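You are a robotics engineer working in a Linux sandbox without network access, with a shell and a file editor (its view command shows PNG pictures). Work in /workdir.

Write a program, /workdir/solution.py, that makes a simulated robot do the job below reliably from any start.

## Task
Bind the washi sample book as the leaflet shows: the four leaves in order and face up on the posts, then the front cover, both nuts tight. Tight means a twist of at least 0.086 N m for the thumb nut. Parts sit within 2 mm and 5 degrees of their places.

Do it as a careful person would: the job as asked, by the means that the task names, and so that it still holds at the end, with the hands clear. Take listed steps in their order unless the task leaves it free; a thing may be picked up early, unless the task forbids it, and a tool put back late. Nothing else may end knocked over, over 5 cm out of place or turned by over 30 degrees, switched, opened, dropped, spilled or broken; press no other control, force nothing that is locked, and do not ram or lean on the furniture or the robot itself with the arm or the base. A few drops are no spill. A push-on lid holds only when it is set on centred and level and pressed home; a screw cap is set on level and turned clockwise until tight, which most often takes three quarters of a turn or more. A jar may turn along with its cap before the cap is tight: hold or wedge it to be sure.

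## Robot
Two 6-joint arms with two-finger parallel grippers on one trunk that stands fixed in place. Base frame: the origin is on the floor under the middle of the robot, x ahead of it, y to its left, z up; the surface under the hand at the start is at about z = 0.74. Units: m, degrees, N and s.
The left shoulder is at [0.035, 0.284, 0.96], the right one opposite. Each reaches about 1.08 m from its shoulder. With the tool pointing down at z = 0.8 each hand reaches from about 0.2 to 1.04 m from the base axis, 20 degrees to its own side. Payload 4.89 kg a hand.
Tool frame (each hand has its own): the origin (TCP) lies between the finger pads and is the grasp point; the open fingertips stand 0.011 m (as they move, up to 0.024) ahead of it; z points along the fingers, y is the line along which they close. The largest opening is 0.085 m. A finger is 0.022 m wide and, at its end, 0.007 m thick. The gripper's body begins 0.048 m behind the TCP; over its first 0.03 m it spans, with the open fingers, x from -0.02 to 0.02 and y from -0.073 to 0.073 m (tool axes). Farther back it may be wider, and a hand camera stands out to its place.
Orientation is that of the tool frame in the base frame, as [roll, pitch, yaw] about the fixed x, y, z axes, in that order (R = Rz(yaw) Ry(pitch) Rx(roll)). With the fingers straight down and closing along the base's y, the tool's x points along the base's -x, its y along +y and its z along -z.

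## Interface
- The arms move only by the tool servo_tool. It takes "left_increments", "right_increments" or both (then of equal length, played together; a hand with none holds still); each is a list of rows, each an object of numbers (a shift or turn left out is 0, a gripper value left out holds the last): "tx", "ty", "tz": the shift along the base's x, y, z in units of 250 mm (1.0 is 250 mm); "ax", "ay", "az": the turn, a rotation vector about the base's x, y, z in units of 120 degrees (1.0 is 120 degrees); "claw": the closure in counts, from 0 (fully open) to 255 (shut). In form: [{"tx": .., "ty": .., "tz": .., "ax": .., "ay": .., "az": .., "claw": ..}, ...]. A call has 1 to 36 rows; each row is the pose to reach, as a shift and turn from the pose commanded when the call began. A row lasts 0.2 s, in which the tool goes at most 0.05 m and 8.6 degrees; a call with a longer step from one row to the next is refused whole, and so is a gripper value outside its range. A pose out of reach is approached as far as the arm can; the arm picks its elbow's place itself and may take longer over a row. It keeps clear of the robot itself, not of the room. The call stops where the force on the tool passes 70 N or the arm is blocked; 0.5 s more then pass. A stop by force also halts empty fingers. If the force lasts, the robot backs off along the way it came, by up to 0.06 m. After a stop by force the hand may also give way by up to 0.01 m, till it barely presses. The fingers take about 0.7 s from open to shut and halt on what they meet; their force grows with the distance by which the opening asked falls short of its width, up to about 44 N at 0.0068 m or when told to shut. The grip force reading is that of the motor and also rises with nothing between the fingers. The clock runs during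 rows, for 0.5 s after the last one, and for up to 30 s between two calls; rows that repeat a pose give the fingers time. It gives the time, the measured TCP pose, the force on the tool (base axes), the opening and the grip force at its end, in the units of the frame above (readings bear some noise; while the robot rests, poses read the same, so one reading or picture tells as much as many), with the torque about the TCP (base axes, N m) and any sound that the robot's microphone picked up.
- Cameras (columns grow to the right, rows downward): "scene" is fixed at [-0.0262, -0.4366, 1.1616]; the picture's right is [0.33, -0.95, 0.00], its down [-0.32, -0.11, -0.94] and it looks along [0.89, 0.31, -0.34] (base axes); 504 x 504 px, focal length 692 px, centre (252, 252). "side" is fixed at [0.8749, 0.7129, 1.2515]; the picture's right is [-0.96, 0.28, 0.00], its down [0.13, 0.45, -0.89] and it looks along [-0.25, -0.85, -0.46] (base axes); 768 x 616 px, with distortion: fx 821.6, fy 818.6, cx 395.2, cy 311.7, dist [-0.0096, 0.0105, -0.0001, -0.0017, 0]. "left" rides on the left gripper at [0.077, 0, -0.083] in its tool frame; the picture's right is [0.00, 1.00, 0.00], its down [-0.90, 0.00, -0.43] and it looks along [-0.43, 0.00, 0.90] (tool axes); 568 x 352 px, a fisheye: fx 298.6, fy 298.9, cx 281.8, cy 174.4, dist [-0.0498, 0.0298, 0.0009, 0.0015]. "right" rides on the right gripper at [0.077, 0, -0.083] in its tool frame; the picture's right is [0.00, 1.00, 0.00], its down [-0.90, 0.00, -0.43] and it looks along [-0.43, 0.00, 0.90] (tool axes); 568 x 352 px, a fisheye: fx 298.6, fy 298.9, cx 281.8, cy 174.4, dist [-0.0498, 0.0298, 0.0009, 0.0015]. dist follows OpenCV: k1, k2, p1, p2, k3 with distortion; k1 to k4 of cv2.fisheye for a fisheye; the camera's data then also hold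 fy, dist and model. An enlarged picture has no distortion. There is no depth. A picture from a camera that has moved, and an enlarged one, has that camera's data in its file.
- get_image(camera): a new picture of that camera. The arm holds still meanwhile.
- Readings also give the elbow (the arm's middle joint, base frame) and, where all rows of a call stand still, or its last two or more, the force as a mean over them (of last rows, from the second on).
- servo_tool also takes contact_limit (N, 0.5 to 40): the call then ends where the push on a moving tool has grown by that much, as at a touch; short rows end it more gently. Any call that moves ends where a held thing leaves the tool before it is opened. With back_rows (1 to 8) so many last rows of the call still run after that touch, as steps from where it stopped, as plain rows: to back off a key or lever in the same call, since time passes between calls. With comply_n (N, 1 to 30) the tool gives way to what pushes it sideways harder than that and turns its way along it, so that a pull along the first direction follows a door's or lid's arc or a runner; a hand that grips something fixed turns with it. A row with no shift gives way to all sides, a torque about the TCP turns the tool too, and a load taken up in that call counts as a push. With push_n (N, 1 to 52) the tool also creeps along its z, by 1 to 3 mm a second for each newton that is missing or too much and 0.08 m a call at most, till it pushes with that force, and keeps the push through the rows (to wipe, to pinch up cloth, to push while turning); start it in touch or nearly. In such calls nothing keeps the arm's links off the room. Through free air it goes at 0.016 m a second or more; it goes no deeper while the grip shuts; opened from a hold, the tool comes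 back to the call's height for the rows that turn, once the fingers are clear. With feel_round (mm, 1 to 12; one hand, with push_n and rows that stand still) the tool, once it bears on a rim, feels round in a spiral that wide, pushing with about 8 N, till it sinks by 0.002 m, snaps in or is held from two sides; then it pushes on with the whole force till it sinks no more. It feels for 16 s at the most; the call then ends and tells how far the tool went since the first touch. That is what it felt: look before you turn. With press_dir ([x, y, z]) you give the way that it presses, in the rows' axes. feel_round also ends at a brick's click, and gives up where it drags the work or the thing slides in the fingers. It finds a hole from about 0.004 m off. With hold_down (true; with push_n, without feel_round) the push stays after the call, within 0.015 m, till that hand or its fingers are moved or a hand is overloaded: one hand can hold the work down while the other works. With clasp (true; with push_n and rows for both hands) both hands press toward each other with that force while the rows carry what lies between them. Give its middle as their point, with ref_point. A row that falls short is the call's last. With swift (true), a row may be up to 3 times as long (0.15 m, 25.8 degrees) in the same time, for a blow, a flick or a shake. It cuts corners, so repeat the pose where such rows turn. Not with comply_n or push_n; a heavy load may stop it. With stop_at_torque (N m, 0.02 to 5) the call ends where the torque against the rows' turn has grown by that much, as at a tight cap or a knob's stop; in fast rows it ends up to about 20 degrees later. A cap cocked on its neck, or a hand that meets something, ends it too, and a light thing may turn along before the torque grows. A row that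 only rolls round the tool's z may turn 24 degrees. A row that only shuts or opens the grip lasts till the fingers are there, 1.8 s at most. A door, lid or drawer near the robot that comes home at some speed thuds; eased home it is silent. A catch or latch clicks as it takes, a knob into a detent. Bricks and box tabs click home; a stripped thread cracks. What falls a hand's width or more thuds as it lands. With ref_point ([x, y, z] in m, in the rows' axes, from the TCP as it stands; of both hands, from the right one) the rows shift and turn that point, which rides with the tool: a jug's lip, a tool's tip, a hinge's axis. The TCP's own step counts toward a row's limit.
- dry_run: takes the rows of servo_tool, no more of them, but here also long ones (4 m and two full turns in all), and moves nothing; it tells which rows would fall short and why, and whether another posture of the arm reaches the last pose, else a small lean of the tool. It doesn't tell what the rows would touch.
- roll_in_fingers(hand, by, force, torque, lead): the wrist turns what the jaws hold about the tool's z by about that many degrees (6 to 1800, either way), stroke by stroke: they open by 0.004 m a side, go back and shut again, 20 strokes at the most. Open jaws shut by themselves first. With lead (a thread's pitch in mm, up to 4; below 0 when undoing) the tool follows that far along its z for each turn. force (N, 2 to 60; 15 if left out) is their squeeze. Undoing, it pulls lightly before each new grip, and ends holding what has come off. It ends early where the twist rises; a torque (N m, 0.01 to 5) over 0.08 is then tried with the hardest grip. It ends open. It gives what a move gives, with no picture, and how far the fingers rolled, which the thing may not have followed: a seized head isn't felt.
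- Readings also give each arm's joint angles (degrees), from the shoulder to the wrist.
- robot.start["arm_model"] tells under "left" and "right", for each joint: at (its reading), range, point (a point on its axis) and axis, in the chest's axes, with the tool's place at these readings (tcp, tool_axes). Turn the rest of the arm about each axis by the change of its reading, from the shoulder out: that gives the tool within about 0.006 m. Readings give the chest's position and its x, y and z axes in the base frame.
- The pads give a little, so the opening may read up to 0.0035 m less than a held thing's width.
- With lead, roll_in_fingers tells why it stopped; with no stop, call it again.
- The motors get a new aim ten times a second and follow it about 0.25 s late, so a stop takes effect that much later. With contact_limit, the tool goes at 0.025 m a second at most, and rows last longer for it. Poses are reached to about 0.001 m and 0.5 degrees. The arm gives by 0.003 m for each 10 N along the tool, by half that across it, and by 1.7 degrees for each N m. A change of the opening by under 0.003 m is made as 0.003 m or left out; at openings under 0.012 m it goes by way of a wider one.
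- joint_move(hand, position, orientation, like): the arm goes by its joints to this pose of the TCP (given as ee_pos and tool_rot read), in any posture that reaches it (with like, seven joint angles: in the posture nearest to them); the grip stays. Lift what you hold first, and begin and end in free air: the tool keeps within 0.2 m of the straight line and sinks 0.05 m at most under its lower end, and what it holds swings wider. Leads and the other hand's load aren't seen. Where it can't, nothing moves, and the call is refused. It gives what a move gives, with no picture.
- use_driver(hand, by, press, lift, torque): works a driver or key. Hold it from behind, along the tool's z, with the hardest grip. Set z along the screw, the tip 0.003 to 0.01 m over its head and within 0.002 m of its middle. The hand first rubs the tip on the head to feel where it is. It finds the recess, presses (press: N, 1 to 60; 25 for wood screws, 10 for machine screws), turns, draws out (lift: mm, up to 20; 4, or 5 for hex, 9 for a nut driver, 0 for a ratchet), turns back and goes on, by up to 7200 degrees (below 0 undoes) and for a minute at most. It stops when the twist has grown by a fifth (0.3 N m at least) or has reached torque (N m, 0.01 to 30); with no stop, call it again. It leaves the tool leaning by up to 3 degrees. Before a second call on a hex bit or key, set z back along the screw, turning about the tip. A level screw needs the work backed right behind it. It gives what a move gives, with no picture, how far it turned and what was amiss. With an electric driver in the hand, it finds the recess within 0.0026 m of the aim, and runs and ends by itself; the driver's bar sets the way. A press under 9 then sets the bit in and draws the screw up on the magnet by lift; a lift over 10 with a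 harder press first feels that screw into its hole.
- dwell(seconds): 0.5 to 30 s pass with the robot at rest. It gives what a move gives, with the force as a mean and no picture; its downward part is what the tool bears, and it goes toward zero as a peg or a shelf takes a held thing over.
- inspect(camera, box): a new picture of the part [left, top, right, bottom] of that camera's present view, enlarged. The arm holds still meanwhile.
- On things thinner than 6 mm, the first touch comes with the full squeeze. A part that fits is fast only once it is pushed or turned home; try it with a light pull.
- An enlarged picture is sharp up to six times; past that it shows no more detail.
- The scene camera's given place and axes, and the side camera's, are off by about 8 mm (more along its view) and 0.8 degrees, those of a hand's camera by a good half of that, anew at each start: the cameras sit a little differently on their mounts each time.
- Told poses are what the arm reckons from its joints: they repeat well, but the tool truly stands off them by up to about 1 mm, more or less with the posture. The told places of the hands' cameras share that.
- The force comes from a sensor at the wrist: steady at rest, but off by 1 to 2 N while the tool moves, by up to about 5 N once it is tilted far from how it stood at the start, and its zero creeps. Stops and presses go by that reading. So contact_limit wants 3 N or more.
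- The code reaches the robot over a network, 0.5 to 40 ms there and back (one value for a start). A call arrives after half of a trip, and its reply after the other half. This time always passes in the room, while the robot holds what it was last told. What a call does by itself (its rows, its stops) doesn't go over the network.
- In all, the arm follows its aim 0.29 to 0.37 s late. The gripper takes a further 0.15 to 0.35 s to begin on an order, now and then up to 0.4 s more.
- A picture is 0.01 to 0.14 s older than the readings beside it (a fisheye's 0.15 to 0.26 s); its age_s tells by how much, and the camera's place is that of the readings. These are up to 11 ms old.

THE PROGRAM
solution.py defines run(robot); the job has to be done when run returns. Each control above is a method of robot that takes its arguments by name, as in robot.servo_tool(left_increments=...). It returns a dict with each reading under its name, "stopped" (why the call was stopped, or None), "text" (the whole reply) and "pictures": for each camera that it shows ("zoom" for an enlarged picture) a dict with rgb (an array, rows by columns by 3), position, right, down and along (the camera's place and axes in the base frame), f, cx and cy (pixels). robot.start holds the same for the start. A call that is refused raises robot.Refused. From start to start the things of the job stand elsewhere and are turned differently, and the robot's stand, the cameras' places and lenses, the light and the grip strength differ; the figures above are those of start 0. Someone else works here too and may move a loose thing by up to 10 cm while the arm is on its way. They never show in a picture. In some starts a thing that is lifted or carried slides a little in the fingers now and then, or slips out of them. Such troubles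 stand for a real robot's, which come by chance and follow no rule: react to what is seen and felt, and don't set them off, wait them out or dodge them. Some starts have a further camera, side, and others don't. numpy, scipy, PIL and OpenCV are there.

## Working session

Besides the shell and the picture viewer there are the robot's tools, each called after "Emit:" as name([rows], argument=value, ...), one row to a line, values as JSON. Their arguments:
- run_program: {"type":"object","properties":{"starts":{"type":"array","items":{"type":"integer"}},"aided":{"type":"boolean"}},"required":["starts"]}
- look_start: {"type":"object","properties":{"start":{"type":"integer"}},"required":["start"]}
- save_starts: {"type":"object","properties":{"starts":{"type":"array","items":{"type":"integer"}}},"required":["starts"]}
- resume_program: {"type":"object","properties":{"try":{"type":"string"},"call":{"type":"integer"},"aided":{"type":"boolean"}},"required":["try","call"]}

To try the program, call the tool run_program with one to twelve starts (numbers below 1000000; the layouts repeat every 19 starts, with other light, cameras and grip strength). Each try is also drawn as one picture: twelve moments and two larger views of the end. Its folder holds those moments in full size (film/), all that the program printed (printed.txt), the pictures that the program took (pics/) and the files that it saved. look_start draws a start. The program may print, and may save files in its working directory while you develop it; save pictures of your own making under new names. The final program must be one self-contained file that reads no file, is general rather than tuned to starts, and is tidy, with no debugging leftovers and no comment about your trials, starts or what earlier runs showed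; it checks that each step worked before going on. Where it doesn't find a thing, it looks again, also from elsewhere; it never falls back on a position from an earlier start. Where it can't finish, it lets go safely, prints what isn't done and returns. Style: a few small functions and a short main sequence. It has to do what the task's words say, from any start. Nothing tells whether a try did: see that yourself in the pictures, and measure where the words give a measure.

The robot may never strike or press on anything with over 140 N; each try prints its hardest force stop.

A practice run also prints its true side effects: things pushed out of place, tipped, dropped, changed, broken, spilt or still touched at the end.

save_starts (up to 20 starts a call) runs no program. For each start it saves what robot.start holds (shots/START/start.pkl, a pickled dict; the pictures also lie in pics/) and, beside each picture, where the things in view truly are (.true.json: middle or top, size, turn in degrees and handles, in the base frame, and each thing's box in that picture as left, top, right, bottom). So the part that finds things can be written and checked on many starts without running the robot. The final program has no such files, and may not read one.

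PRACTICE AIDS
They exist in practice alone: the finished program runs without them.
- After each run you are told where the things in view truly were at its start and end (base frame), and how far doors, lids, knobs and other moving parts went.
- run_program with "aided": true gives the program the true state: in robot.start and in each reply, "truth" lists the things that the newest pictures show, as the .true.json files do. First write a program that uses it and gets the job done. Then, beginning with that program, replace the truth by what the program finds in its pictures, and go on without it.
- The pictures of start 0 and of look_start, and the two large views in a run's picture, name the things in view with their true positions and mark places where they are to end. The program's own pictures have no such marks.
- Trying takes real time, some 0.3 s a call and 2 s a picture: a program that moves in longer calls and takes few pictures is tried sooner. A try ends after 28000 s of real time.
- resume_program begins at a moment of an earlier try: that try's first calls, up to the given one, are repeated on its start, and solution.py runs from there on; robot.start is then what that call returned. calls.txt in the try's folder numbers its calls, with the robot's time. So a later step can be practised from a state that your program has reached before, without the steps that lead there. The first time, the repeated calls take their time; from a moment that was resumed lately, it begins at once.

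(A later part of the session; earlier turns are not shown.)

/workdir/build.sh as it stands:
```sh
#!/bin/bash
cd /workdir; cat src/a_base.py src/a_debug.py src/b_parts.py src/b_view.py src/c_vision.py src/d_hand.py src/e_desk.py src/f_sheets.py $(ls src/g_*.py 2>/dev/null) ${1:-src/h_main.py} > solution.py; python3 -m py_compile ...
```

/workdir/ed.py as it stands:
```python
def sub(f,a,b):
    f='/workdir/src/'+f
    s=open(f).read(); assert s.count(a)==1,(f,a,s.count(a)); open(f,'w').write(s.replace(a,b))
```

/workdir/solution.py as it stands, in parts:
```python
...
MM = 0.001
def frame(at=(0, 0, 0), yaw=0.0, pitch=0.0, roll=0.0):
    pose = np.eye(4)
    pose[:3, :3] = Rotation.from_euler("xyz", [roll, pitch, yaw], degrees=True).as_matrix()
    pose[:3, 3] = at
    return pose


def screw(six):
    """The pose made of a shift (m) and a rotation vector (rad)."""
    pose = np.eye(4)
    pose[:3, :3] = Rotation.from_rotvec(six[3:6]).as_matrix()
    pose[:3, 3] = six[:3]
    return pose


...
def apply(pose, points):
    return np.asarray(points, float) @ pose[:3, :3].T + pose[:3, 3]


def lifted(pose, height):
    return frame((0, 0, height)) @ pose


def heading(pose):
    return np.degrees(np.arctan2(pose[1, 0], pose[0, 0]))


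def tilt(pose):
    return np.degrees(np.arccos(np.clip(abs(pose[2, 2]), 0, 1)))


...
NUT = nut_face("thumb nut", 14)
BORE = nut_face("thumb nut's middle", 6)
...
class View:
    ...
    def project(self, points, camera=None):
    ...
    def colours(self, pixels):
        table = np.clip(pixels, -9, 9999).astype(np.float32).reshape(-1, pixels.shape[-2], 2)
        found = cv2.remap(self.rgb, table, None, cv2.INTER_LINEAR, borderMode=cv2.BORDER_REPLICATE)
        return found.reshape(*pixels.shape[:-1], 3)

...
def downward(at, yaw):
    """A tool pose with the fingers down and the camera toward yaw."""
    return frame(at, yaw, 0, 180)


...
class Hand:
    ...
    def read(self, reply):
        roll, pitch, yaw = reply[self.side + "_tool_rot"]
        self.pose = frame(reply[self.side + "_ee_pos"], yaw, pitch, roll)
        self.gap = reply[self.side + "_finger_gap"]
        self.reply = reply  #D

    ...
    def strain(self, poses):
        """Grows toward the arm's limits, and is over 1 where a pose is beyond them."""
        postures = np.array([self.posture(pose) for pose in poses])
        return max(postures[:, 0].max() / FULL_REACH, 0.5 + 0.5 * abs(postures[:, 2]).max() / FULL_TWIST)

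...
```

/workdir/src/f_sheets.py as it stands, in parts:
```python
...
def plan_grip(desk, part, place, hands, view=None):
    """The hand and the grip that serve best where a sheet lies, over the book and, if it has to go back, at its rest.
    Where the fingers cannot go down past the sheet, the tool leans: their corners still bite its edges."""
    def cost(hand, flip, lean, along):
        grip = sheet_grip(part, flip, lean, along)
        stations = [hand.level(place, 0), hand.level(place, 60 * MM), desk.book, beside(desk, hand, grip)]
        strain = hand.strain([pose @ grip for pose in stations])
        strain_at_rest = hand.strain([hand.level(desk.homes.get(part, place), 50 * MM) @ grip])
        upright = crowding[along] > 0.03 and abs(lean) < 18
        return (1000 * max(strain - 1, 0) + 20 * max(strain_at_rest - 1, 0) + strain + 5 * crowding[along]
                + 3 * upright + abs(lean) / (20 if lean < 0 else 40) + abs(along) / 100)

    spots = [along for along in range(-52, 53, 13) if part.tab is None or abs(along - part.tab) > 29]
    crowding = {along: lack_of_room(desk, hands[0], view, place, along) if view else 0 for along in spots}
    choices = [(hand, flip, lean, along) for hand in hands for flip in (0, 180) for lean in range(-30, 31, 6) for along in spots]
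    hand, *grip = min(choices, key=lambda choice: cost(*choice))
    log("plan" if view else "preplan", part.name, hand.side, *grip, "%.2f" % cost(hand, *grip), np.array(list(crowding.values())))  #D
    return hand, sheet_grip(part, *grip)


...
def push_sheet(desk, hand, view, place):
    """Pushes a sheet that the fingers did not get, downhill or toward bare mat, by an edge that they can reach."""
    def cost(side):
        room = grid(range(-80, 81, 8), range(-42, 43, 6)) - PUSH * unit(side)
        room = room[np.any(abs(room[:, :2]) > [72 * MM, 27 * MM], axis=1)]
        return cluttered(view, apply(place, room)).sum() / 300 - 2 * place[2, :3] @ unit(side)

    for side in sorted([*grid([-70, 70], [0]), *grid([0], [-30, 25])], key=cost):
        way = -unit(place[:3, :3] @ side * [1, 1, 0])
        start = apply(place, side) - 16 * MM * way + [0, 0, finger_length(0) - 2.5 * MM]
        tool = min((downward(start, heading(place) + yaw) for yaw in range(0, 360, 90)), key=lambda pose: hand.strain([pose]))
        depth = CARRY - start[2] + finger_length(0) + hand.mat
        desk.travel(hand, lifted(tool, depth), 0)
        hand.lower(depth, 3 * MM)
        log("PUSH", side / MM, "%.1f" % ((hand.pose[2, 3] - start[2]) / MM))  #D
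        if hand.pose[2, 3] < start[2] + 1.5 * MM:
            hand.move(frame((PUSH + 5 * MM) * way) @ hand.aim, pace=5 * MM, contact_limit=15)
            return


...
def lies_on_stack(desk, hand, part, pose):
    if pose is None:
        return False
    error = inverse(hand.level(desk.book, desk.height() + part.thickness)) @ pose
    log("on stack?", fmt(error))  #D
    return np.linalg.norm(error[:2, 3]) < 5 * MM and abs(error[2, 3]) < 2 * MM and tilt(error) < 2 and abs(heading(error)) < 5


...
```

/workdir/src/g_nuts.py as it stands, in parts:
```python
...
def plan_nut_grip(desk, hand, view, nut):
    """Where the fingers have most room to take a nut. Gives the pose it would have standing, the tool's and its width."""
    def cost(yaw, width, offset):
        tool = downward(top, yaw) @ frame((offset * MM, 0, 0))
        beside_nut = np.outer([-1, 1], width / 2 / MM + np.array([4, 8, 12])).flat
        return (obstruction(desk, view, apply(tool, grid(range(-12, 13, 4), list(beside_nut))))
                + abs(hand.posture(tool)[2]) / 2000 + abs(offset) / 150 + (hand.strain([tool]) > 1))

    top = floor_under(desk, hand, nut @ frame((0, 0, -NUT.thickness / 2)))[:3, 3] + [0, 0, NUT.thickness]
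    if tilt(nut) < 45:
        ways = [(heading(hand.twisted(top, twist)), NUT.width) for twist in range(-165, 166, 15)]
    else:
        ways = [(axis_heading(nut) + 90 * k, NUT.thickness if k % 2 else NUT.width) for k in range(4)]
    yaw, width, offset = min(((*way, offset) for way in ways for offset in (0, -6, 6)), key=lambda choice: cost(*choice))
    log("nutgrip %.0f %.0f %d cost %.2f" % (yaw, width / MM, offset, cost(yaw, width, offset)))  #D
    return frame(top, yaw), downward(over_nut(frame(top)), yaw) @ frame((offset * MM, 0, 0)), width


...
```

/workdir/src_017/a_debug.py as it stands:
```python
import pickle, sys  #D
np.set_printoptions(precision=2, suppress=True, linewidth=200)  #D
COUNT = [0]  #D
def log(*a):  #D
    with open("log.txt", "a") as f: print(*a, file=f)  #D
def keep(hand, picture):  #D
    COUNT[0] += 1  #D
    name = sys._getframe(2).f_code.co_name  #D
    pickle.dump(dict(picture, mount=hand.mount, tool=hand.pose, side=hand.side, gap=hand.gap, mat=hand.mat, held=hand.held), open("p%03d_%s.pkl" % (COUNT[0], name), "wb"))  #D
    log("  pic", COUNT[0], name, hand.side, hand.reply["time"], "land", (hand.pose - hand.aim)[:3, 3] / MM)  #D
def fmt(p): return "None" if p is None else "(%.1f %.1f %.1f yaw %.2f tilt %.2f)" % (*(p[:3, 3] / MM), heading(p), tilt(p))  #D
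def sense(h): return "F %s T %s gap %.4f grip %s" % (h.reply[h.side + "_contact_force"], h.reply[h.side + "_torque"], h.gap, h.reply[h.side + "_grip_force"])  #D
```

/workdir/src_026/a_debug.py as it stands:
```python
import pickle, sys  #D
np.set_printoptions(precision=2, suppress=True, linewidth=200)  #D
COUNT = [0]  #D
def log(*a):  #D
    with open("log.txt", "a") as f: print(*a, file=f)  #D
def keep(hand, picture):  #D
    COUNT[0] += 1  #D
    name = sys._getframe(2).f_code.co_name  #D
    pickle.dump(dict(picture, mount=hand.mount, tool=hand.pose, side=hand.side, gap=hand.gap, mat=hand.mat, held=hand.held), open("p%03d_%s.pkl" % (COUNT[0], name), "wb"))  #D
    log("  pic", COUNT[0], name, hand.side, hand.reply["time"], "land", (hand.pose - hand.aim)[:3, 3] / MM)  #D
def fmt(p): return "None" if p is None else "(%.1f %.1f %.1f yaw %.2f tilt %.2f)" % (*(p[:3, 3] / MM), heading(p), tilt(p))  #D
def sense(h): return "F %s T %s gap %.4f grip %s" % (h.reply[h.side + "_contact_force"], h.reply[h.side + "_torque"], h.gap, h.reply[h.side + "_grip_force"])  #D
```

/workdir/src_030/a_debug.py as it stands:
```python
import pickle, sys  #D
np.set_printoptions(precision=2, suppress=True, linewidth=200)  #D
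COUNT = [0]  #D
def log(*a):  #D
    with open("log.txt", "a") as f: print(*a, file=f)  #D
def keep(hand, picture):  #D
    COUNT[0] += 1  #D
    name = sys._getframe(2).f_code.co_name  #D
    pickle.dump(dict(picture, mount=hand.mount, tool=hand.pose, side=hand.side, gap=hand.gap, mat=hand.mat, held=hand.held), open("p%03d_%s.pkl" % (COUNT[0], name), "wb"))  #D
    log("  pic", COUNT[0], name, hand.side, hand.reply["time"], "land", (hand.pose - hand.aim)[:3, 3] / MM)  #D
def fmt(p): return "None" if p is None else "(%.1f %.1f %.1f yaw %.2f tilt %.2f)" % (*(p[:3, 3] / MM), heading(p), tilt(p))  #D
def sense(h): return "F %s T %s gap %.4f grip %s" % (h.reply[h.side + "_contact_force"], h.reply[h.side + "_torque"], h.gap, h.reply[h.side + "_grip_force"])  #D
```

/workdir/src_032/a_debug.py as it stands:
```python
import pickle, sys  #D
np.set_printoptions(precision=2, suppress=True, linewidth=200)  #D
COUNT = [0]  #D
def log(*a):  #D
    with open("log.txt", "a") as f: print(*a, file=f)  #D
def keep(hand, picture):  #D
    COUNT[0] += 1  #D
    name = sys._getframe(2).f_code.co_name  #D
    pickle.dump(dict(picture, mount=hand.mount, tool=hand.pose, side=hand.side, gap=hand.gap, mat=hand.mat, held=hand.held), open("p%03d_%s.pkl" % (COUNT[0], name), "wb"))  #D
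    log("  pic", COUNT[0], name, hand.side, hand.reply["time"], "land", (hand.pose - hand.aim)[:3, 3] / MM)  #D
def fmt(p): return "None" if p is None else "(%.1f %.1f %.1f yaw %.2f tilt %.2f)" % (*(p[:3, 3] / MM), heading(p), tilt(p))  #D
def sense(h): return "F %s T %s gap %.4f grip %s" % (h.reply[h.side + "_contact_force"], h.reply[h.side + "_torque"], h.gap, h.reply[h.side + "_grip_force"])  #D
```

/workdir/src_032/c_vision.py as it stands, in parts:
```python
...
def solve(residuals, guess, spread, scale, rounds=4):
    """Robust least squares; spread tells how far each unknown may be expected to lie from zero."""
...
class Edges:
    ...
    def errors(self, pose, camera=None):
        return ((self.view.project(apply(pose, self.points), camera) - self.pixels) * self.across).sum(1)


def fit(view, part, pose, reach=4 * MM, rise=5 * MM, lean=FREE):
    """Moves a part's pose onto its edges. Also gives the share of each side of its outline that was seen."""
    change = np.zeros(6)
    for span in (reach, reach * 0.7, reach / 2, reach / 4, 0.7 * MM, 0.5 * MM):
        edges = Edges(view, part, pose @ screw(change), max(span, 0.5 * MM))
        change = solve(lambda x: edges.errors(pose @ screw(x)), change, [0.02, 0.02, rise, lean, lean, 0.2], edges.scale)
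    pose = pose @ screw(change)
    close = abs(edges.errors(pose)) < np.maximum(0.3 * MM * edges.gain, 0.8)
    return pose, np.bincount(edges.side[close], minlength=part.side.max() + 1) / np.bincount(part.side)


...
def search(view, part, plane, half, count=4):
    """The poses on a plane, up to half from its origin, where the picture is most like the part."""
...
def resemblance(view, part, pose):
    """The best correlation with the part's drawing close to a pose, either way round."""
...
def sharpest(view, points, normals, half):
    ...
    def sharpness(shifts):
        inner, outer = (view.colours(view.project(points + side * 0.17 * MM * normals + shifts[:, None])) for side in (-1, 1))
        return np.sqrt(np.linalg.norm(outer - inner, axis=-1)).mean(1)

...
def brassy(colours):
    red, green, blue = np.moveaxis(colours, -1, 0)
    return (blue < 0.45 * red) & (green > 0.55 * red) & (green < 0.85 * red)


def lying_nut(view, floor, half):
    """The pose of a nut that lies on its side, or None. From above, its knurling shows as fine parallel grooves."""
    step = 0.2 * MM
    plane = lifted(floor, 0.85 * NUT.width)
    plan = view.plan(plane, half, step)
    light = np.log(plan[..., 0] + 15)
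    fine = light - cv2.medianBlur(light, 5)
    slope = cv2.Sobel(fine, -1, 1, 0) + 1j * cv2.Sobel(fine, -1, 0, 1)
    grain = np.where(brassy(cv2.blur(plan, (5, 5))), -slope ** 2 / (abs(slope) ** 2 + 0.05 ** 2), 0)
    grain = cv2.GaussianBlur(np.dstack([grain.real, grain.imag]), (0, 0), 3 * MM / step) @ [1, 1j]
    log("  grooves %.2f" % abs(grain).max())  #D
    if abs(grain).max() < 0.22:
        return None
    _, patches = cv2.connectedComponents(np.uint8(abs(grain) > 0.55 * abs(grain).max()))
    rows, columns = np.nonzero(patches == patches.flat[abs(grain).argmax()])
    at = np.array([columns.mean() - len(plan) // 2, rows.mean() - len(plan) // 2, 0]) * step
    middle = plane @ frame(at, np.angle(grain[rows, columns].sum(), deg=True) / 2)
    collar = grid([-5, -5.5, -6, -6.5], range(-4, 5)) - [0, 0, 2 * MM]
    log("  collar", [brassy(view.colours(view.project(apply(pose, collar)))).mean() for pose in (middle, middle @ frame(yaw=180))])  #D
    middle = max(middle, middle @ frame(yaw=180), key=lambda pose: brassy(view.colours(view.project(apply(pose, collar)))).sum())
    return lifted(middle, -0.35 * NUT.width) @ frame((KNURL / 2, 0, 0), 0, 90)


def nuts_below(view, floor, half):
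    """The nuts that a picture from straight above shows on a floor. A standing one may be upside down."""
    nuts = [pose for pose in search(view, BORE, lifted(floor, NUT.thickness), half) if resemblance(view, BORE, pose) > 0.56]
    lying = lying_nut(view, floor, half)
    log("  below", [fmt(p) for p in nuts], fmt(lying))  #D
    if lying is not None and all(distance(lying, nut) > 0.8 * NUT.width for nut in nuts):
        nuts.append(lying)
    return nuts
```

```bash
cd /workdir && cp -r src src_035 && cat > final.sh <<'E'
#!/bin/bash
cd /workdir; ./build.sh >/dev/null; grep -v '#D$' solution.py > /tmp/final.py; cp /tmp/final.py solution.py; python3 -m py_compile solution.py && wc -l solution.py
E
chmod +x final.sh; ./final.sh; awk 'length>120{print FILENAME": "FNR": "length}' solution.py; grep -n "log(\|pickle\|open(\|keep(\|fmt(\|sense(\|#D\|reply\b" solution.py | grep -v "np.log"; python3 -m pyflakes solution.py 2>&1 | head; python3 -m pycodestyle --max-line-length=125 solution.py 2>&1 | head; python3 - <<'E'
import ast,re,collections
s=open('/workdir/solution.py').read(); t=ast.parse(s)
names=collections.Counter(re.findall(r'[A-Za-z_]\w*',s))
print('used once:',[n.name for n in ast.walk(t) if isinstance(n,(ast.FunctionDef,ast.ClassDef)) and names[n.name]==1],[x.id for n in ast.walk(t) if isinstance(n,ast.Assign) for tg in n.targets for x in ast.walk(tg) if isinstance(x,ast.Name) and names[x.id]==1])
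print(sorted([(n.end_lineno-n.lineno+1,n.name) for n in ast.walk(t) if isinstance(n,ast.FunctionDef)])[-8:])
E
grep -n "#" solution.py
```

```text
1143 solution.py
solution.py: 281: 121
solution.py: 345: 126
solution.py: 397: 129
solution.py: 403: 124
solution.py: 822: 129
solution.py: 865: 126
solution.py: 901: 126
solution.py: 989: 122
solution.py: 1001: 121
448:    def read(self, reply):
449:        roll, pitch, yaw = reply[self.side + "_tool_rot"]
450:        self.pose = frame(reply[self.side + "_ee_pos"], yaw, pitch, roll)
451:        self.gap = reply[self.side + "_finger_gap"]
509:        reply = self.robot.servo_tool(**{self.side + "_increments": rows}, **options)
510:        self.read(reply)
511:        self.stop = reply["stopped"] or ""
512:        arrived = not self.stop and not any("out of reach" in key for key in reply)
python3.13: No module named pyflakes
python3.13: No module named pycodestyle
used once: ['run'] []
[(19, 'path'), (19, 'search'), (21, 'thread_sheet'), (22, '__init__'), (22, 'fasten'), (26, 'screw_down'), (26, 'set_nut'), (30, 'calibrate')]
70:# ---------------------------------------------------------------- the parts
71:# A part's frame lies in the middle of its top face. On a sheet, x runs along it and y to its spine.
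157:KNURL = 8 * MM  # the height of a nut without the collar under it
197:# ---------------------------------------------------------------- seeing parts in pictures
199:FREE, LEVEL = 0.05, 1e-6  # how far a fit may tilt a part (rad)
410:# ---------------------------------------------------------------- the hands
602:# ---------------------------------------------------------------- finding things
782:# ---------------------------------------------------------------- putting sheets on the posts
928:# ---------------------------------------------------------------- screwing on the nuts
```

```bash
cd /workdir && python3 - <<'E'
from ed import sub
sub('c_vision.py','''        change = solve(lambda x: edges.errors(pose @ screw(x)), change, [0.02, 0.02, rise, lean, lean, 0.2], edges.scale)
''','''        change = solve(lambda x: edges.errors(pose @ screw(x)), change, spread, edges.scale)
''')
sub('c_vision.py','''    change = np.zeros(6)
    for span in''','''    change, spread = np.zeros(6), [0.02, 0.02, rise, lean, lean, 0.2]
    for span in''')
sub('c_vision.py','''        inner, outer = (view.colours(view.project(points + side * 0.17 * MM * normals + shifts[:, None])) for side in (-1, 1))
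''','''        shifted = points + shifts[:, None]
        inner, outer = (view.colours(view.project(shifted + side * 0.17 * MM * normals)) for side in (-1, 1))
''')
sub('c_vision.py','''    middle = max(middle, middle @ frame(yaw=180), key=lambda pose: brassy(view.colours(view.project(apply(pose, collar)))).sum())
''','''    middle = max(middle, middle @ frame(yaw=180),
                 key=lambda pose: brassy(view.colours(view.project(apply(pose, collar)))).sum())
''')
sub('c_vision.py','''    nuts = [pose for pose in search(view, BORE, lifted(floor, NUT.thickness), half) if resemblance(view, BORE, pose) > 0.56]
''','''    bores = search(view, BORE, lifted(floor, NUT.thickness), half)
    nuts = [pose for pose in bores if resemblance(view, BORE, pose) > 0.56]
''')
sub('f_sheets.py','''    choices = [(hand, flip, lean, along) for hand in hands for flip in (0, 180) for lean in range(-30, 31, 6) for along in spots]
''','''    choices = itertools.product(hands, (0, 180), range(-30, 31, 6), spots)
''')
sub('f_sheets.py','''        tool = min((downward(start, heading(place) + yaw) for yaw in range(0, 360, 90)), key=lambda pose: hand.strain([pose]))
''','''        tools = [downward(start, heading(place) + yaw) for yaw in range(0, 360, 90)]
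        tool = min(tools, key=lambda pose: hand.strain([pose]))
''')
sub('f_sheets.py','''    return np.linalg.norm(error[:2, 3]) < 5 * MM and abs(error[2, 3]) < 2 * MM and tilt(error) < 2 and abs(heading(error)) < 5
''','''    return (np.linalg.norm(error[:2, 3]) < 5 * MM and abs(error[2, 3]) < 2 * MM
            and tilt(error) < 2 and abs(heading(error)) < 5)
''')
sub('g_nuts.py','''    """Where the fingers have most room to take a nut. Gives the pose it would have standing, the tool's and its width."""''','''    """Where the fingers have most room to take a nut: the pose it would have standing, the tool's, and its width."""''')
sub('g_nuts.py','''    yaw, width, offset = min(((*way, offset) for way in ways for offset in (0, -6, 6)), key=lambda choice: cost(*choice))
''','''    choices = [(*way, offset) for way in ways for offset in (0, -6, 6)]
    yaw, width, offset = min(choices, key=lambda choice: cost(*choice))
''')
E
./final.sh; awk 'length>120{print FILENAME": "FNR": "length}' solution.py; sed -n 60,75p solution.py; sed -n '/^def lies_on_stack/,/^def bind/p' solution.py
```

```text
1149 solution.py


def wrapped(degrees):
    return (degrees + 180) % 360 - 180


def grid(xs, ys):
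    return np.array([(x, y, 0) for x in xs for y in ys]) * MM


# ---------------------------------------------------------------- the parts
# A part's frame lies in the middle of its top face. On a sheet, x runs along it and y to its spine.

HOLES = np.array([[-45, 16, 0], [45, 16, 0]]) * MM
POST_HEIGHT = 18 * MM
MAT_COLOUR, MAT_SIZE = (50, 52, 56), np.array([680, 360]) * MM
def lies_on_stack(desk, hand, part, pose):
    if pose is None:
        return False
    error = inverse(hand.level(desk.book, desk.height() + part.thickness)) @ pose
    return (np.linalg.norm(error[:2, 3]) < 5 * MM and abs(error[2, 3]) < 2 * MM
            and tilt(error) < 2 and abs(heading(error)) < 5)


def see_bound(desk, hand, part):
    """Backs off from a sheet that was let go, and looks whether it has dropped into its place."""
    hand.move(lifted(hand.aim, 35 * MM), pace=15 * MM, rest=2)
    expected = hand.level(desk.book, desk.height() + part.thickness)
    view = hand.look(apply(expected, 1.1 * part.points))
    return lies_on_stack(desk, hand, part, measure(view, part, expected, [expected[2, 3]]))


def bind(desk, part):
```

Emit:
run_program(starts=[49,50,51,52,53,54,55,56,57,58,59,60])

```text
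start 49: the program ran to its end; ended at 764 s after 335 calls; force stops 0; side effects: none; picture: runs/036_start49/film.png
truly, at the start (base frame, m): back cover middle [0.649, -0.058, 0.758], turned 138.0 degrees; blue sample leaf middle [0.786, 0.036, 0.763], turned -134.0 degrees; green sample leaf middle [0.537, -0.324, 0.763], turned -139.0 degrees; yellow sample leaf middle [0.849, -0.028, 0.763], turned -138.0 degrees; pink sample leaf middle [0.723, 0.101, 0.763], turned -133.0 degrees; front cover middle [0.477, -0.263, 0.763], turned -134.0 degrees; thumb nut middle [0.447, -0.167, 0.753], turned -136.0 degrees; thumb nut middle [0.422, -0.202, 0.753], turned 35.0 degrees; short leaf rest middle [0.509, -0.295, 0.755], turned -136.0 degrees; black work mat middle [0.607, -0.088, 0.744], turned -136.0 degrees; long leaf rest middle [0.789, 0.034, 0.755], turned -136.0 degrees; sample book leaflet middle [0.903, -0.264, 0.873], turned -144.0 degrees
truly, at the end (base frame, m): back cover middle [0.649, -0.058, 0.758], turned 138.0 degrees; blue sample leaf middle [0.649, -0.058, 0.752], turned 138.0 degrees; green sample leaf middle [0.537, -0.324, 0.763], turned -139.0 degrees; yellow sample leaf middle [0.849, -0.028, 0.763], turned -138.0 degrees; pink sample leaf middle [0.723, 0.101, 0.763], turned -133.0 degrees; front cover middle [0.477, -0.263, 0.763], turned -134.0 degrees; thumb nut middle [0.447, -0.167, 0.753], turned -136.0 degrees; thumb nut middle [0.422, -0.202, 0.753], turned 35.0 degrees; short leaf rest middle [0.509, -0.295, 0.755], turned -136.0 degrees
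Stopped: the green leaf could not be put on the posts. Not done: the green leaf on the posts, the yellow leaf on the posts, the pink leaf on the posts, the front cover on the posts, the first nut, the second nut.

start 50: the program ran to its end; ended at 695 s after 350 calls; force stops 0; side effects: none; picture: runs/036_start50/film.png
truly, at the start (base frame, m): back cover middle [0.718, -0.082, 0.758], turned -135.0 degrees; blue sample leaf middle [0.885, 0.056, 0.763], turned -133.0 degrees; green sample leaf middle [0.641, -0.308, 0.763], turned -138.0 degrees; yellow sample leaf middle [0.948, -0.008, 0.763], turned -137.0 degrees; pink sample leaf middle [0.821, 0.119, 0.763], turned -132.0 degrees; front cover middle [0.58, -0.248, 0.763], turned -133.0 degrees; thumb nut middle [0.561, -0.139, 0.753], turned 68.0 degrees; thumb nut middle [0.537, -0.187, 0.753], turned 17.0 degrees; short leaf rest middle [0.612, -0.279, 0.755], turned -135.0 degrees; sample book leaflet middle [0.892, -0.319, 0.873], turned -131.0 degrees; black work mat middle [0.707, -0.071, 0.744], turned -135.0 degrees
truly, at the end (base frame, m): back cover middle [0.73, -0.086, 0.758], turned -132.0 degrees; blue sample leaf middle [0.73, -0.085, 0.752], turned -132.0 degrees; green sample leaf middle [0.73, -0.085, 0.754], turned -132.0 degrees; yellow sample leaf middle [0.73, -0.085, 0.756], turned -132.0 degrees; pink sample leaf middle [0.73, -0.085, 0.758], turned -132.0 degrees; front cover middle [0.733, -0.088, 0.76], turned -132.0 degrees; thumb nut middle [0.714, -0.132, 0.767], turned 2.0 degrees; thumb nut middle [0.775, -0.066, 0.767], turned -29.0 degrees; short leaf rest middle [0.612, -0.279, 0.755], turned -135.0 degrees
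The book is bound and both nuts are tight.

start 51: the program ran to its end; ended at 662 s after 337 calls; force stops 0; side effects: none; picture: runs/036_start51/film.png
truly, at the start (base frame, m): back cover middle [0.64, -0.053, 0.758], turned 165.0 degrees; blue sample leaf middle [0.813, 0.068, 0.763], turned -132.0 degrees; green sample leaf middle [0.574, -0.299, 0.763], turned -137.0 degrees; yellow sample leaf middle [0.878, 0.006, 0.763], turned -136.0 degrees; pink sample leaf middle [0.748, 0.131, 0.763], turned -131.0 degrees; front cover middle [0.512, -0.239, 0.763], turned -132.0 degrees; thumb nut middle [0.479, -0.12, 0.753], turned 4.0 degrees; thumb nut middle [0.434, -0.191, 0.753], turned -134.0 degrees; short leaf rest middle [0.545, -0.271, 0.755], turned -134.0 degrees; long leaf rest middle [0.816, 0.065, 0.755], turned -134.0 degrees; sample book leaflet middle [0.83, -0.315, 0.873], turned -140.0 degrees; black work mat middle [0.637, -0.061, 0.744], turned -134.0 degrees
truly, at the end (base frame, m): back cover middle [0.65, -0.053, 0.758], turned 168.0 degrees; blue sample leaf middle [0.649, -0.053, 0.752], turned 168.0 degrees; green sample leaf middle [0.65, -0.053, 0.754], turned 168.0 degrees; yellow sample leaf middle [0.65, -0.052, 0.756], turned 168.0 degrees; pink sample leaf middle [0.65, -0.052, 0.758], turned 168.0 degrees; front cover middle [0.65, -0.056, 0.76], turned 168.0 degrees; thumb nut middle [0.69, -0.082, 0.767], turned 65.0 degrees; thumb nut middle [0.602, -0.064, 0.767], turned -68.0 degrees; short leaf rest middle [0.545, -0.27, 0.755], turned -134.0 degrees
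The book is bound and both nuts are tight.

start 52: the program ran to its end; ended at 669 s after 330 calls; force stops 0; side effects: none; picture: runs/036_start52/film.png
truly, at the start (base frame, m): back cover middle [0.723, 0.067, 0.758], turned -8.0 degrees; blue sample leaf middle [0.885, 0.197, 0.763], turned -133.0 degrees; green sample leaf middle [0.641, -0.167, 0.763], turned -138.0 degrees; yellow sample leaf middle [0.948, 0.134, 0.763], turned -137.0 degrees; pink sample leaf middle [0.821, 0.261, 0.763], turned -132.0 degrees; front cover middle [0.58, -0.106, 0.763], turned -133.0 degrees; thumb nut middle [0.564, -0.008, 0.753], turned 49.0 degrees; thumb nut middle [0.522, -0.035, 0.753], turned -150.0 degrees; short leaf rest middle [0.612, -0.138, 0.755], turned -135.0 degrees; black work mat middle [0.707, 0.071, 0.744], turned -135.0 degrees; long leaf rest middle [0.887, 0.194, 0.755], turned -135.0 degrees
truly, at the end (base frame, m): back cover middle [0.729, 0.062, 0.758], turned -3.0 degrees; blue sample leaf middle [0.73, 0.063, 0.752], turned -3.0 degrees; green sample leaf middle [0.73, 0.062, 0.754], turned -4.0 degrees; yellow sample leaf middle [0.729, 0.062, 0.756], turned -3.0 degrees; pink sample leaf middle [0.73, 0.062, 0.758], turned -3.0 degrees; front cover middle [0.729, 0.066, 0.76], turned -4.0 degrees; thumb nut middle [0.775, 0.08, 0.767], turned 161.0 degrees; thumb nut middle [0.686, 0.085, 0.767], turned -32.0 degrees; short leaf rest middle [0.612, -0.138, 0.755], turned -135.0 degrees
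The book is bound and both nuts are tight.

start 53: the program ran to its end; ended at 854 s after 421 calls; force stops 0; side effects: none; picture: runs/036_start53/film.png
truly, at the start (base frame, m): back cover middle [0.655, 0.007, 0.758], turned -135.0 degrees; blue sample leaf middle [0.82, 0.145, 0.763], turned -133.0 degrees; green sample leaf middle [0.578, -0.219, 0.763], turned -138.0 degrees; yellow sample leaf middle [0.884, 0.082, 0.763], turned -137.0 degrees; pink sample leaf middle [0.756, 0.209, 0.763], turned -132.0 degrees; front cover middle [0.517, -0.159, 0.763], turned -133.0 degrees; thumb nut middle [0.484, -0.064, 0.753], turned -135.0 degrees; thumb nut middle [0.46, -0.111, 0.753], turned -136.0 degrees; short leaf rest middle [0.549, -0.191, 0.755], turned -135.0 degrees; long leaf rest middle [0.823, 0.143, 0.755], turned -135.0 degrees; black work mat middle [0.643, 0.018, 0.744], turned -135.0 degrees
truly, at the end (base frame, m): back cover middle [0.664, 0.007, 0.758], turned -138.0 degrees; blue sample leaf middle [0.664, 0.007, 0.752], turned -139.0 degrees; green sample leaf middle [0.664, 0.007, 0.754], turned -139.0 degrees; yellow sample leaf middle [0.664, 0.007, 0.756], turned -139.0 degrees; pink sample leaf middle [0.664, 0.007, 0.758], turned -139.0 degrees; front cover middle [0.667, 0.004, 0.76], turned -138.0 degrees; thumb nut middle [0.711, 0.022, 0.767], turned 146.0 degrees; thumb nut middle [0.643, -0.038, 0.767], turned 144.0 degrees; short leaf rest middle [0.549, -0.19, 0.755], turned -135.0 degrees
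The book is bound and both nuts are tight.

start 54: the program ran to its end; ended at 746 s after 357 calls; force stops 0; side effects: none; picture: runs/036_start54/film.png
truly, at the start (base frame, m): back cover middle [0.665, -0.064, 0.758], turned 57.0 degrees; blue sample leaf middle [0.814, 0.056, 0.763], turned -133.0 degrees; green sample leaf middle [0.57, -0.308, 0.763], turned -138.0 degrees; yellow sample leaf middle [0.878, -0.008, 0.763], turned -137.0 degrees; pink sample leaf middle [0.75, 0.119, 0.763], turned -132.0 degrees; front cover middle [0.509, -0.248, 0.763], turned -133.0 degrees; thumb nut middle [0.477, -0.152, 0.753], turned -135.0 degrees; thumb nut middle [0.442, -0.166, 0.753], turned -90.0 degrees; short leaf rest middle [0.541, -0.279, 0.755], turned -135.0 degrees; long leaf rest middle [0.817, 0.053, 0.755], turned -135.0 degrees; black work mat middle [0.636, -0.071, 0.744], turned -135.0 degrees; sample book leaflet middle [0.912, -0.257, 0.873], turned -144.0 degrees
truly, at the end (base frame, m): back cover middle [0.673, -0.057, 0.758], turned 57.0 degrees; blue sample leaf middle [0.673, -0.056, 0.752], turned 57.0 degrees; green sample leaf middle [0.673, -0.057, 0.754], turned 56.0 degrees; yellow sample leaf middle [0.673, -0.057, 0.756], turned 57.0 degrees; pink sample leaf middle [0.673, -0.057, 0.758], turned 57.0 degrees; front cover middle [0.669, -0.055, 0.76], turned 57.0 degrees; thumb nut middle [0.681, -0.008, 0.767], turned 167.0 degrees; thumb nut middle [0.631, -0.084, 0.767], turned -142.0 degrees; short leaf rest middle [0.541, -0.279, 0.755], turned -135.0 degrees
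The book is bound and both nuts are tight.

start 55: the program ran to its end; ended at 733 s after 357 calls; force stops 0; side effects: none; picture: runs/036_start55/film.png
truly, at the start (base frame, m): back cover middle [0.709, 0.031, 0.758], turned -125.0 degrees; blue sample leaf middle [0.849, 0.162, 0.763], turned -133.0 degrees; green sample leaf middle [0.605, -0.202, 0.763], turned -138.0 degrees; yellow sample leaf middle [0.913, 0.098, 0.763], turned -137.0 degrees; pink sample leaf middle [0.785, 0.225, 0.763], turned -132.0 degrees; front cover middle [0.544, -0.142, 0.763], turned -133.0 degrees; thumb nut middle [0.513, -0.046, 0.753], turned -135.0 degrees; thumb nut middle [0.484, -0.094, 0.753], turned -73.0 degrees; sample book leaflet middle [0.898, -0.157, 0.873], turned -133.0 degrees; short leaf rest middle [0.576, -0.173, 0.755], turned -135.0 degrees; till plug middle [0.877, -0.707, 0.926], turned 45.0 degrees; outlet box middle [0.877, -0.707, 0.912], turned 45.0 degrees; black work mat middle [0.672, 0.035, 0.744], turned -135.0 degrees
truly, at the end (base frame, m): back cover middle [0.715, 0.026, 0.758], turned -128.0 degrees; blue sample leaf middle [0.715, 0.026, 0.752], turned -128.0 degrees; green sample leaf middle [0.715, 0.027, 0.754], turned -128.0 degrees; yellow sample leaf middle [0.714, 0.026, 0.756], turned -128.0 degrees; pink sample leaf middle [0.715, 0.026, 0.758], turned -128.0 degrees; front cover middle [0.717, 0.024, 0.76], turned -129.0 degrees; thumb nut middle [0.702, -0.021, 0.767], turned -23.0 degrees; thumb nut middle [0.758, 0.049, 0.767], turned -70.0 degrees; short leaf rest middle [0.577, -0.173, 0.755], turned -135.0 degrees
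The book is bound and both nuts are tight.

start 56: the program ran to its end; ended at 712 s after 347 calls; force stops 0; side effects: none; picture: runs/036_start56/film.png
truly, at the start (base frame, m): back cover middle [0.686, -0.029, 0.758], turned 16.0 degrees; blue sample leaf middle [0.849, 0.091, 0.763], turned -133.0 degrees; green sample leaf middle [0.605, -0.273, 0.763], turned -138.0 degrees; yellow sample leaf middle [0.913, 0.027, 0.763], turned -137.0 degrees; pink sample leaf middle [0.785, 0.155, 0.763], turned -132.0 degrees; front cover middle [0.544, -0.212, 0.763], turned -133.0 degrees; thumb nut middle [0.513, -0.117, 0.753], turned -135.0 degrees; thumb nut middle [0.473, -0.131, 0.753], turned -115.0 degrees; short leaf rest middle [0.576, -0.244, 0.755], turned -135.0 degrees; sample book leaflet middle [0.903, -0.261, 0.873], turned -126.0 degrees; black work mat middle [0.672, -0.035, 0.744], turned -135.0 degrees; long leaf rest middle [0.852, 0.088, 0.755], turned -135.0 degrees
truly, at the end (base frame, m): back cover middle [0.699, -0.031, 0.758], turned 17.0 degrees; blue sample leaf middle [0.699, -0.03, 0.752], turned 17.0 degrees; green sample leaf middle [0.7, -0.031, 0.754], turned 17.0 degrees; yellow sample leaf middle [0.698, -0.031, 0.756], turned 17.0 degrees; pink sample leaf middle [0.699, -0.031, 0.758], turned 17.0 degrees; front cover middle [0.698, -0.027, 0.76], turned 17.0 degrees; thumb nut middle [0.737, 0.002, 0.767], turned 127.0 degrees; thumb nut middle [0.651, -0.025, 0.767], turned 151.0 degrees; short leaf rest middle [0.577, -0.244, 0.755], turned -135.0 degrees
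The book is bound and both nuts are tight.

start 57: the program ran to its end; ended at 719 s after 342 calls; force stops 0; side effects: none; picture: runs/036_start57/film.png
truly, at the start (base frame, m): back cover middle [0.761, -0.013, 0.758], turned 112.0 degrees; blue sample leaf middle [0.883, 0.059, 0.763], turned -134.0 degrees; green sample leaf middle [0.633, -0.3, 0.763], turned -139.0 degrees; yellow sample leaf middle [0.946, -0.005, 0.763], turned -138.0 degrees; pink sample leaf middle [0.821, 0.124, 0.763], turned -133.0 degrees; front cover middle [0.573, -0.239, 0.763], turned -134.0 degrees; thumb nut middle [0.543, -0.143, 0.753], turned -136.0 degrees; thumb nut middle [0.496, -0.188, 0.753], turned -136.0 degrees; sample book leaflet middle [0.846, -0.359, 0.873], turned -131.0 degrees; short leaf rest middle [0.604, -0.271, 0.755], turned -136.0 degrees; black work mat middle [0.704, -0.064, 0.744], turned -136.0 degrees
truly, at the end (base frame, m): back cover middle [0.768, -0.015, 0.758], turned 113.0 degrees; blue sample leaf middle [0.767, -0.015, 0.752], turned 112.0 degrees; green sample leaf middle [0.767, -0.015, 0.754], turned 112.0 degrees; yellow sample leaf middle [0.768, -0.015, 0.756], turned 113.0 degrees; pink sample leaf middle [0.768, -0.015, 0.758], turned 113.0 degrees; front cover middle [0.764, -0.016, 0.76], turned 112.0 degrees; thumb nut middle [0.767, -0.064, 0.767], turned 105.0 degrees; thumb nut middle [0.732, 0.019, 0.767], turned 106.0 degrees; short leaf rest middle [0.605, -0.271, 0.755], turned -136.0 degrees
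The book is bound and both nuts are tight.

start 58: the program ran to its end; ended at 708 s after 353 calls; force stops 0; side effects: none; picture: runs/036_start58/film.png
truly, at the start (base frame, m): back cover middle [0.682, 0.044, 0.758], turned -109.0 degrees; blue sample leaf middle [0.857, 0.178, 0.763], turned -133.0 degrees; green sample leaf middle [0.612, -0.186, 0.763], turned -138.0 degrees; yellow sample leaf middle [0.92, 0.114, 0.763], turned -137.0 degrees; pink sample leaf middle [0.793, 0.241, 0.763], turned -132.0 degrees; front cover middle [0.552, -0.125, 0.763], turned -133.0 degrees; thumb nut middle [0.502, -0.029, 0.753], turned -131.0 degrees; thumb nut middle [0.459, -0.086, 0.753], turned -31.0 degrees; short leaf rest middle [0.583, -0.157, 0.755], turned -135.0 degrees; sample book leaflet middle [0.832, -0.239, 0.873], turned -135.0 degrees; black work mat middle [0.679, 0.051, 0.744], turned -135.0 degrees
truly, at the end (base frame, m): back cover middle [0.689, 0.038, 0.758], turned -112.0 degrees; blue sample leaf middle [0.689, 0.037, 0.752], turned -111.0 degrees; green sample leaf middle [0.689, 0.037, 0.754], turned -111.0 degrees; yellow sample leaf middle [0.689, 0.037, 0.756], turned -112.0 degrees; pink sample leaf middle [0.689, 0.037, 0.758], turned -112.0 degrees; front cover middle [0.693, 0.036, 0.76], turned -112.0 degrees; thumb nut middle [0.725, 0.072, 0.767], turned -119.0 degrees; thumb nut middle [0.691, -0.012, 0.767], turned -14.0 degrees; short leaf rest middle [0.584, -0.158, 0.755], turned -135.0 degrees
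The book is bound and both nuts are tight.

start 59: the program ran to its end; ended at 677 s after 333 calls; force stops 0; side effects: none; picture: runs/036_start59/film.png
truly, at the start (base frame, m): back cover middle [0.646, 0.006, 0.758], turned -7.0 degrees; blue sample leaf middle [0.814, 0.126, 0.763], turned -133.0 degrees; green sample leaf middle [0.57, -0.238, 0.763], turned -138.0 degrees; yellow sample leaf middle [0.878, 0.063, 0.763], turned -137.0 degrees; pink sample leaf middle [0.75, 0.19, 0.763], turned -132.0 degrees; front cover middle [0.509, -0.177, 0.763], turned -133.0 degrees; thumb nut middle [0.478, -0.065, 0.753], turned 26.0 degrees; thumb nut middle [0.448, -0.105, 0.753], turned 162.0 degrees; sample book leaflet middle [0.841, -0.241, 0.873], turned -138.0 degrees; short leaf rest middle [0.541, -0.209, 0.755], turned -135.0 degrees; black work mat middle [0.636, 0.0, 0.744], turned -135.0 degrees; long leaf rest middle [0.817, 0.124, 0.755], turned -135.0 degrees; till plug middle [0.841, -0.743, 0.926], turned 45.0 degrees; outlet box middle [0.841, -0.743, 0.912], turned 45.0 degrees
truly, at the end (base frame, m): back cover middle [0.656, -0.001, 0.758], turned -7.0 degrees; blue sample leaf middle [0.655, -0.001, 0.752], turned -6.0 degrees; green sample leaf middle [0.655, -0.002, 0.754], turned -6.0 degrees; yellow sample leaf middle [0.655, -0.002, 0.756], turned -6.0 degrees; pink sample leaf middle [0.655, -0.002, 0.758], turned -6.0 degrees; front cover middle [0.655, 0.003, 0.76], turned -7.0 degrees; thumb nut middle [0.703, 0.013, 0.767], turned -36.0 degrees; thumb nut middle [0.614, 0.024, 0.767], turned 104.0 degrees; short leaf rest middle [0.541, -0.209, 0.755], turned -135.0 degrees
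The book is bound and both nuts are tight.

start 60: the program ran to its end; ended at 676 s after 346 calls; force stops 0; side effects: none; picture: runs/036_start60/film.png
truly, at the start (base frame, m): back cover middle [0.763, -0.043, 0.758], turned 167.0 degrees; blue sample leaf middle [0.885, 0.056, 0.763], turned -133.0 degrees; green sample leaf middle [0.641, -0.308, 0.763], turned -138.0 degrees; yellow sample leaf middle [0.948, -0.008, 0.763], turned -137.0 degrees; pink sample leaf middle [0.821, 0.119, 0.763], turned -132.0 degrees; front cover middle [0.58, -0.248, 0.763], turned -133.0 degrees; thumb nut middle [0.526, -0.17, 0.753], turned -83.0 degrees; thumb nut middle [0.499, -0.221, 0.753], turned 133.0 degrees; short leaf rest middle [0.612, -0.279, 0.755], turned -135.0 degrees; black work mat middle [0.707, -0.071, 0.744], turned -135.0 degrees; sample book leaflet middle [0.916, -0.318, 0.873], turned -139.0 degrees; long leaf rest middle [0.887, 0.053, 0.755], turned -135.0 degrees
truly, at the end (base frame, m): back cover middle [0.777, -0.039, 0.758], turned 171.0 degrees; blue sample leaf middle [0.777, -0.039, 0.752], turned 172.0 degrees; green sample leaf middle [0.778, -0.039, 0.754], turned 172.0 degrees; yellow sample leaf middle [0.778, -0.039, 0.756], turned 172.0 degrees; pink sample leaf middle [0.777, -0.039, 0.758], turned 172.0 degrees; front cover middle [0.777, -0.043, 0.76], turned 172.0 degrees; thumb nut middle [0.73, -0.052, 0.767], turned 159.0 degrees; thumb nut middle [0.819, -0.066, 0.767], turned 28.0 degrees; short leaf rest middle [0.612, -0.279, 0.755], turned -135.0 degrees
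The book is bound and both nuts are tight.
```

```bash
cd /workdir && cp solution.py final_036.py && sed -n 30,90p runs/036_start49/calls.txt | tr '\n' ';' | sed 's/servo_tool/s/g'; ./build.sh; ls runs/036_start49/pics | head -30 | tr '\n' ' '
```

```text
30 69.5 s s;31 71.6 s s;32 73.4 s s;33 77.3 s s;34 77.3 s inspect;35 80.0 s s;36 81.3 s s;37 82.4 s s;38 85.5 s s;39 87.4 s s;40 89.6 s s;41 89.7 s inspect;42 94.4 s s;43 94.4 s get_image;44 99.0 s s;45 101.7 s s;46 101.8 s get_image;47 106.2 s s;48 106.2 s inspect;49 108.1 s s;50 110.2 s s;51 112.2 s s;52 114.1 s s;53 118.2 s s;54 118.2 s inspect;55 120.3 s s;56 124.4 s s;57 128.2 s s;58 130.1 s s;59 131.8 s s;60 135.1 s s;61 135.1 s inspect;62 137.0 s s;63 140.7 s s;64 144.3 s s;65 144.4 s get_image;66 148.8 s s;67 152.5 s s;68 152.5 s get_image;69 156.9 s s;70 160.4 s s;71 160.4 s get_image;72 164.7 s s;73 167.6 s s;74 167.6 s inspect;75 169.3 s s;76 171.4 s s;77 173.3 s s;78 175.2 s s;79 179.3 s s;80 179.3 s inspect;81 181.4 s s;82 185.4 s s;83 189.5 s s;84 191.4 s s;85 193.1 s s;86 196.3 s s;87 196.4 s inspect;88 200.6 s s;89 200.7 s get_image;90 204.8 s s;1192 solution.py
000_left.json 000_left.png 000_right.json 000_right.png 000_scene.json 000_scene.png 000_side.json 000_side.png 004_left.json 004_left.png 006_zoom.json 006_zoom.png 009_zoom.json 009_zoom.png 015_zoom.json 015_zoom.png 021_zoom.json 021_zoom.png 023_zoom.json 023_zoom.png 030_zoom.json 030_zoom.png 033_right.json 033_right.png 037_zoom.json 037_zoom.png 045_zoom.json 045_zoom.png 054_zoom.json 054_zoom.png 
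```

View /workdir/runs/036_start49/film.png

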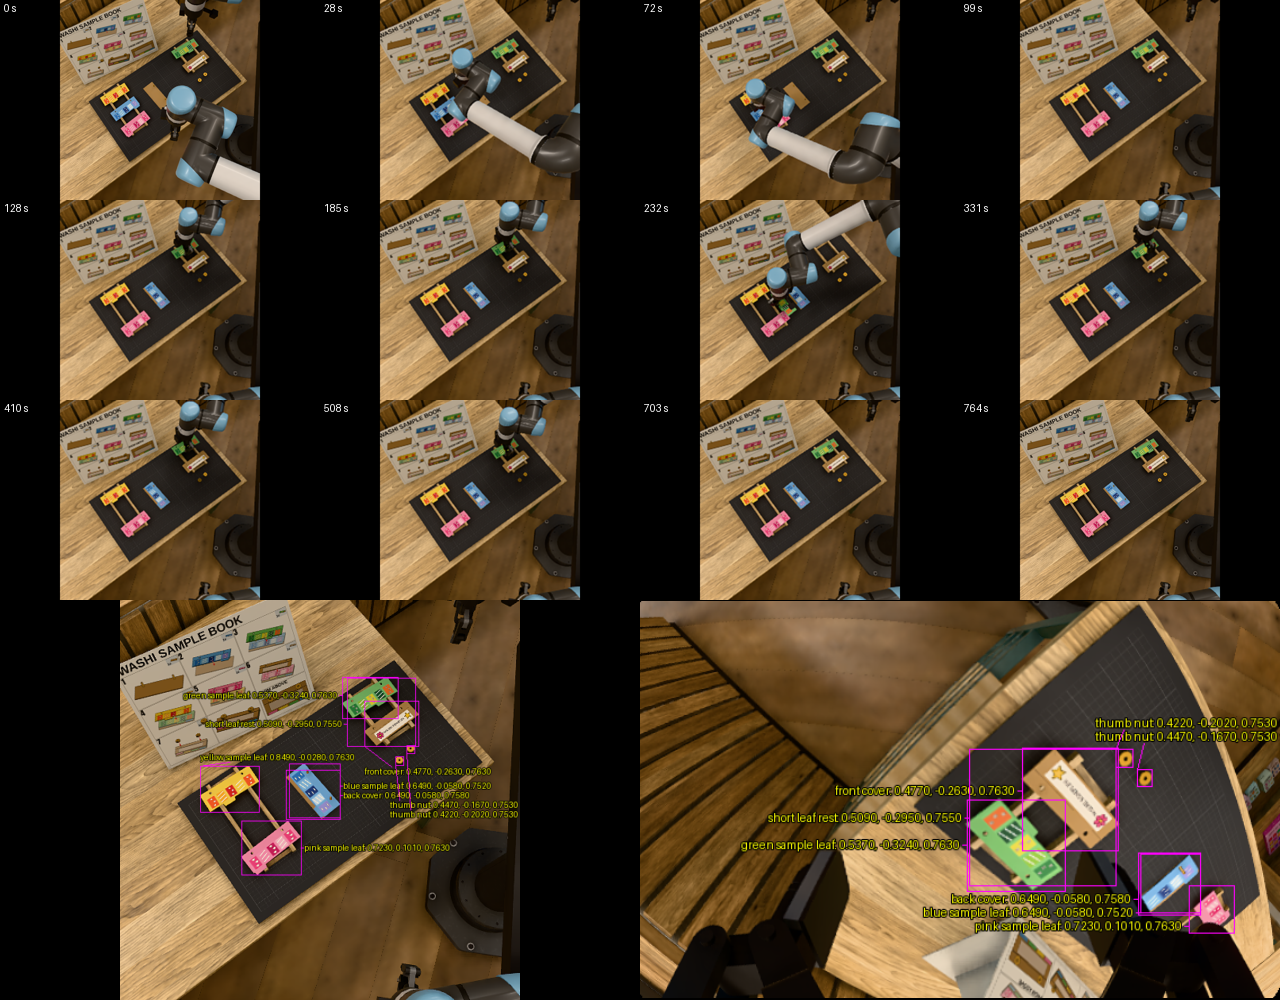

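Emit:
run_program(starts=[49])

```text
start 49: the program ran to its end; ended at 769 s after 335 calls; force stops 0; side effects: none; picture: runs/037_start49/film.png
truly, at the start (base frame, m): back cover middle [0.649, -0.058, 0.758], turned 138.0 degrees; blue sample leaf middle [0.786, 0.036, 0.763], turned -134.0 degrees; green sample leaf middle [0.537, -0.324, 0.763], turned -139.0 degrees; yellow sample leaf middle [0.849, -0.028, 0.763], turned -138.0 degrees; pink sample leaf middle [0.723, 0.101, 0.763], turned -133.0 degrees; front cover middle [0.477, -0.263, 0.763], turned -134.0 degrees; thumb nut middle [0.447, -0.167, 0.753], turned -136.0 degrees; thumb nut middle [0.422, -0.202, 0.753], turned 35.0 degrees; short leaf rest middle [0.509, -0.295, 0.755], turned -136.0 degrees; black work mat middle [0.607, -0.088, 0.744], turned -136.0 degrees; long leaf rest middle [0.789, 0.034, 0.755], turned -136.0 degrees; sample book leaflet middle [0.903, -0.264, 0.873], turned -144.0 degrees
truly, at the end (base frame, m): back cover middle [0.649, -0.058, 0.758], turned 138.0 degrees; blue sample leaf middle [0.65, -0.059, 0.752], turned 138.0 degrees; green sample leaf middle [0.536, -0.323, 0.763], turned -139.0 degrees; yellow sample leaf middle [0.849, -0.028, 0.763], turned -138.0 degrees; pink sample leaf middle [0.723, 0.101, 0.763], turned -133.0 degrees; front cover middle [0.477, -0.263, 0.763], turned -134.0 degrees; thumb nut middle [0.447, -0.167, 0.753], turned -136.0 degrees; thumb nut middle [0.422, -0.202, 0.753], turned 35.0 degrees; short leaf rest middle [0.509, -0.295, 0.755], turned -136.0 degrees
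Stopped: the green leaf could not be put on the posts. Not done: the green leaf on the posts, the yellow leaf on the posts, the pink leaf on the posts, the front cover on the posts, the first nut, the second nut.
```

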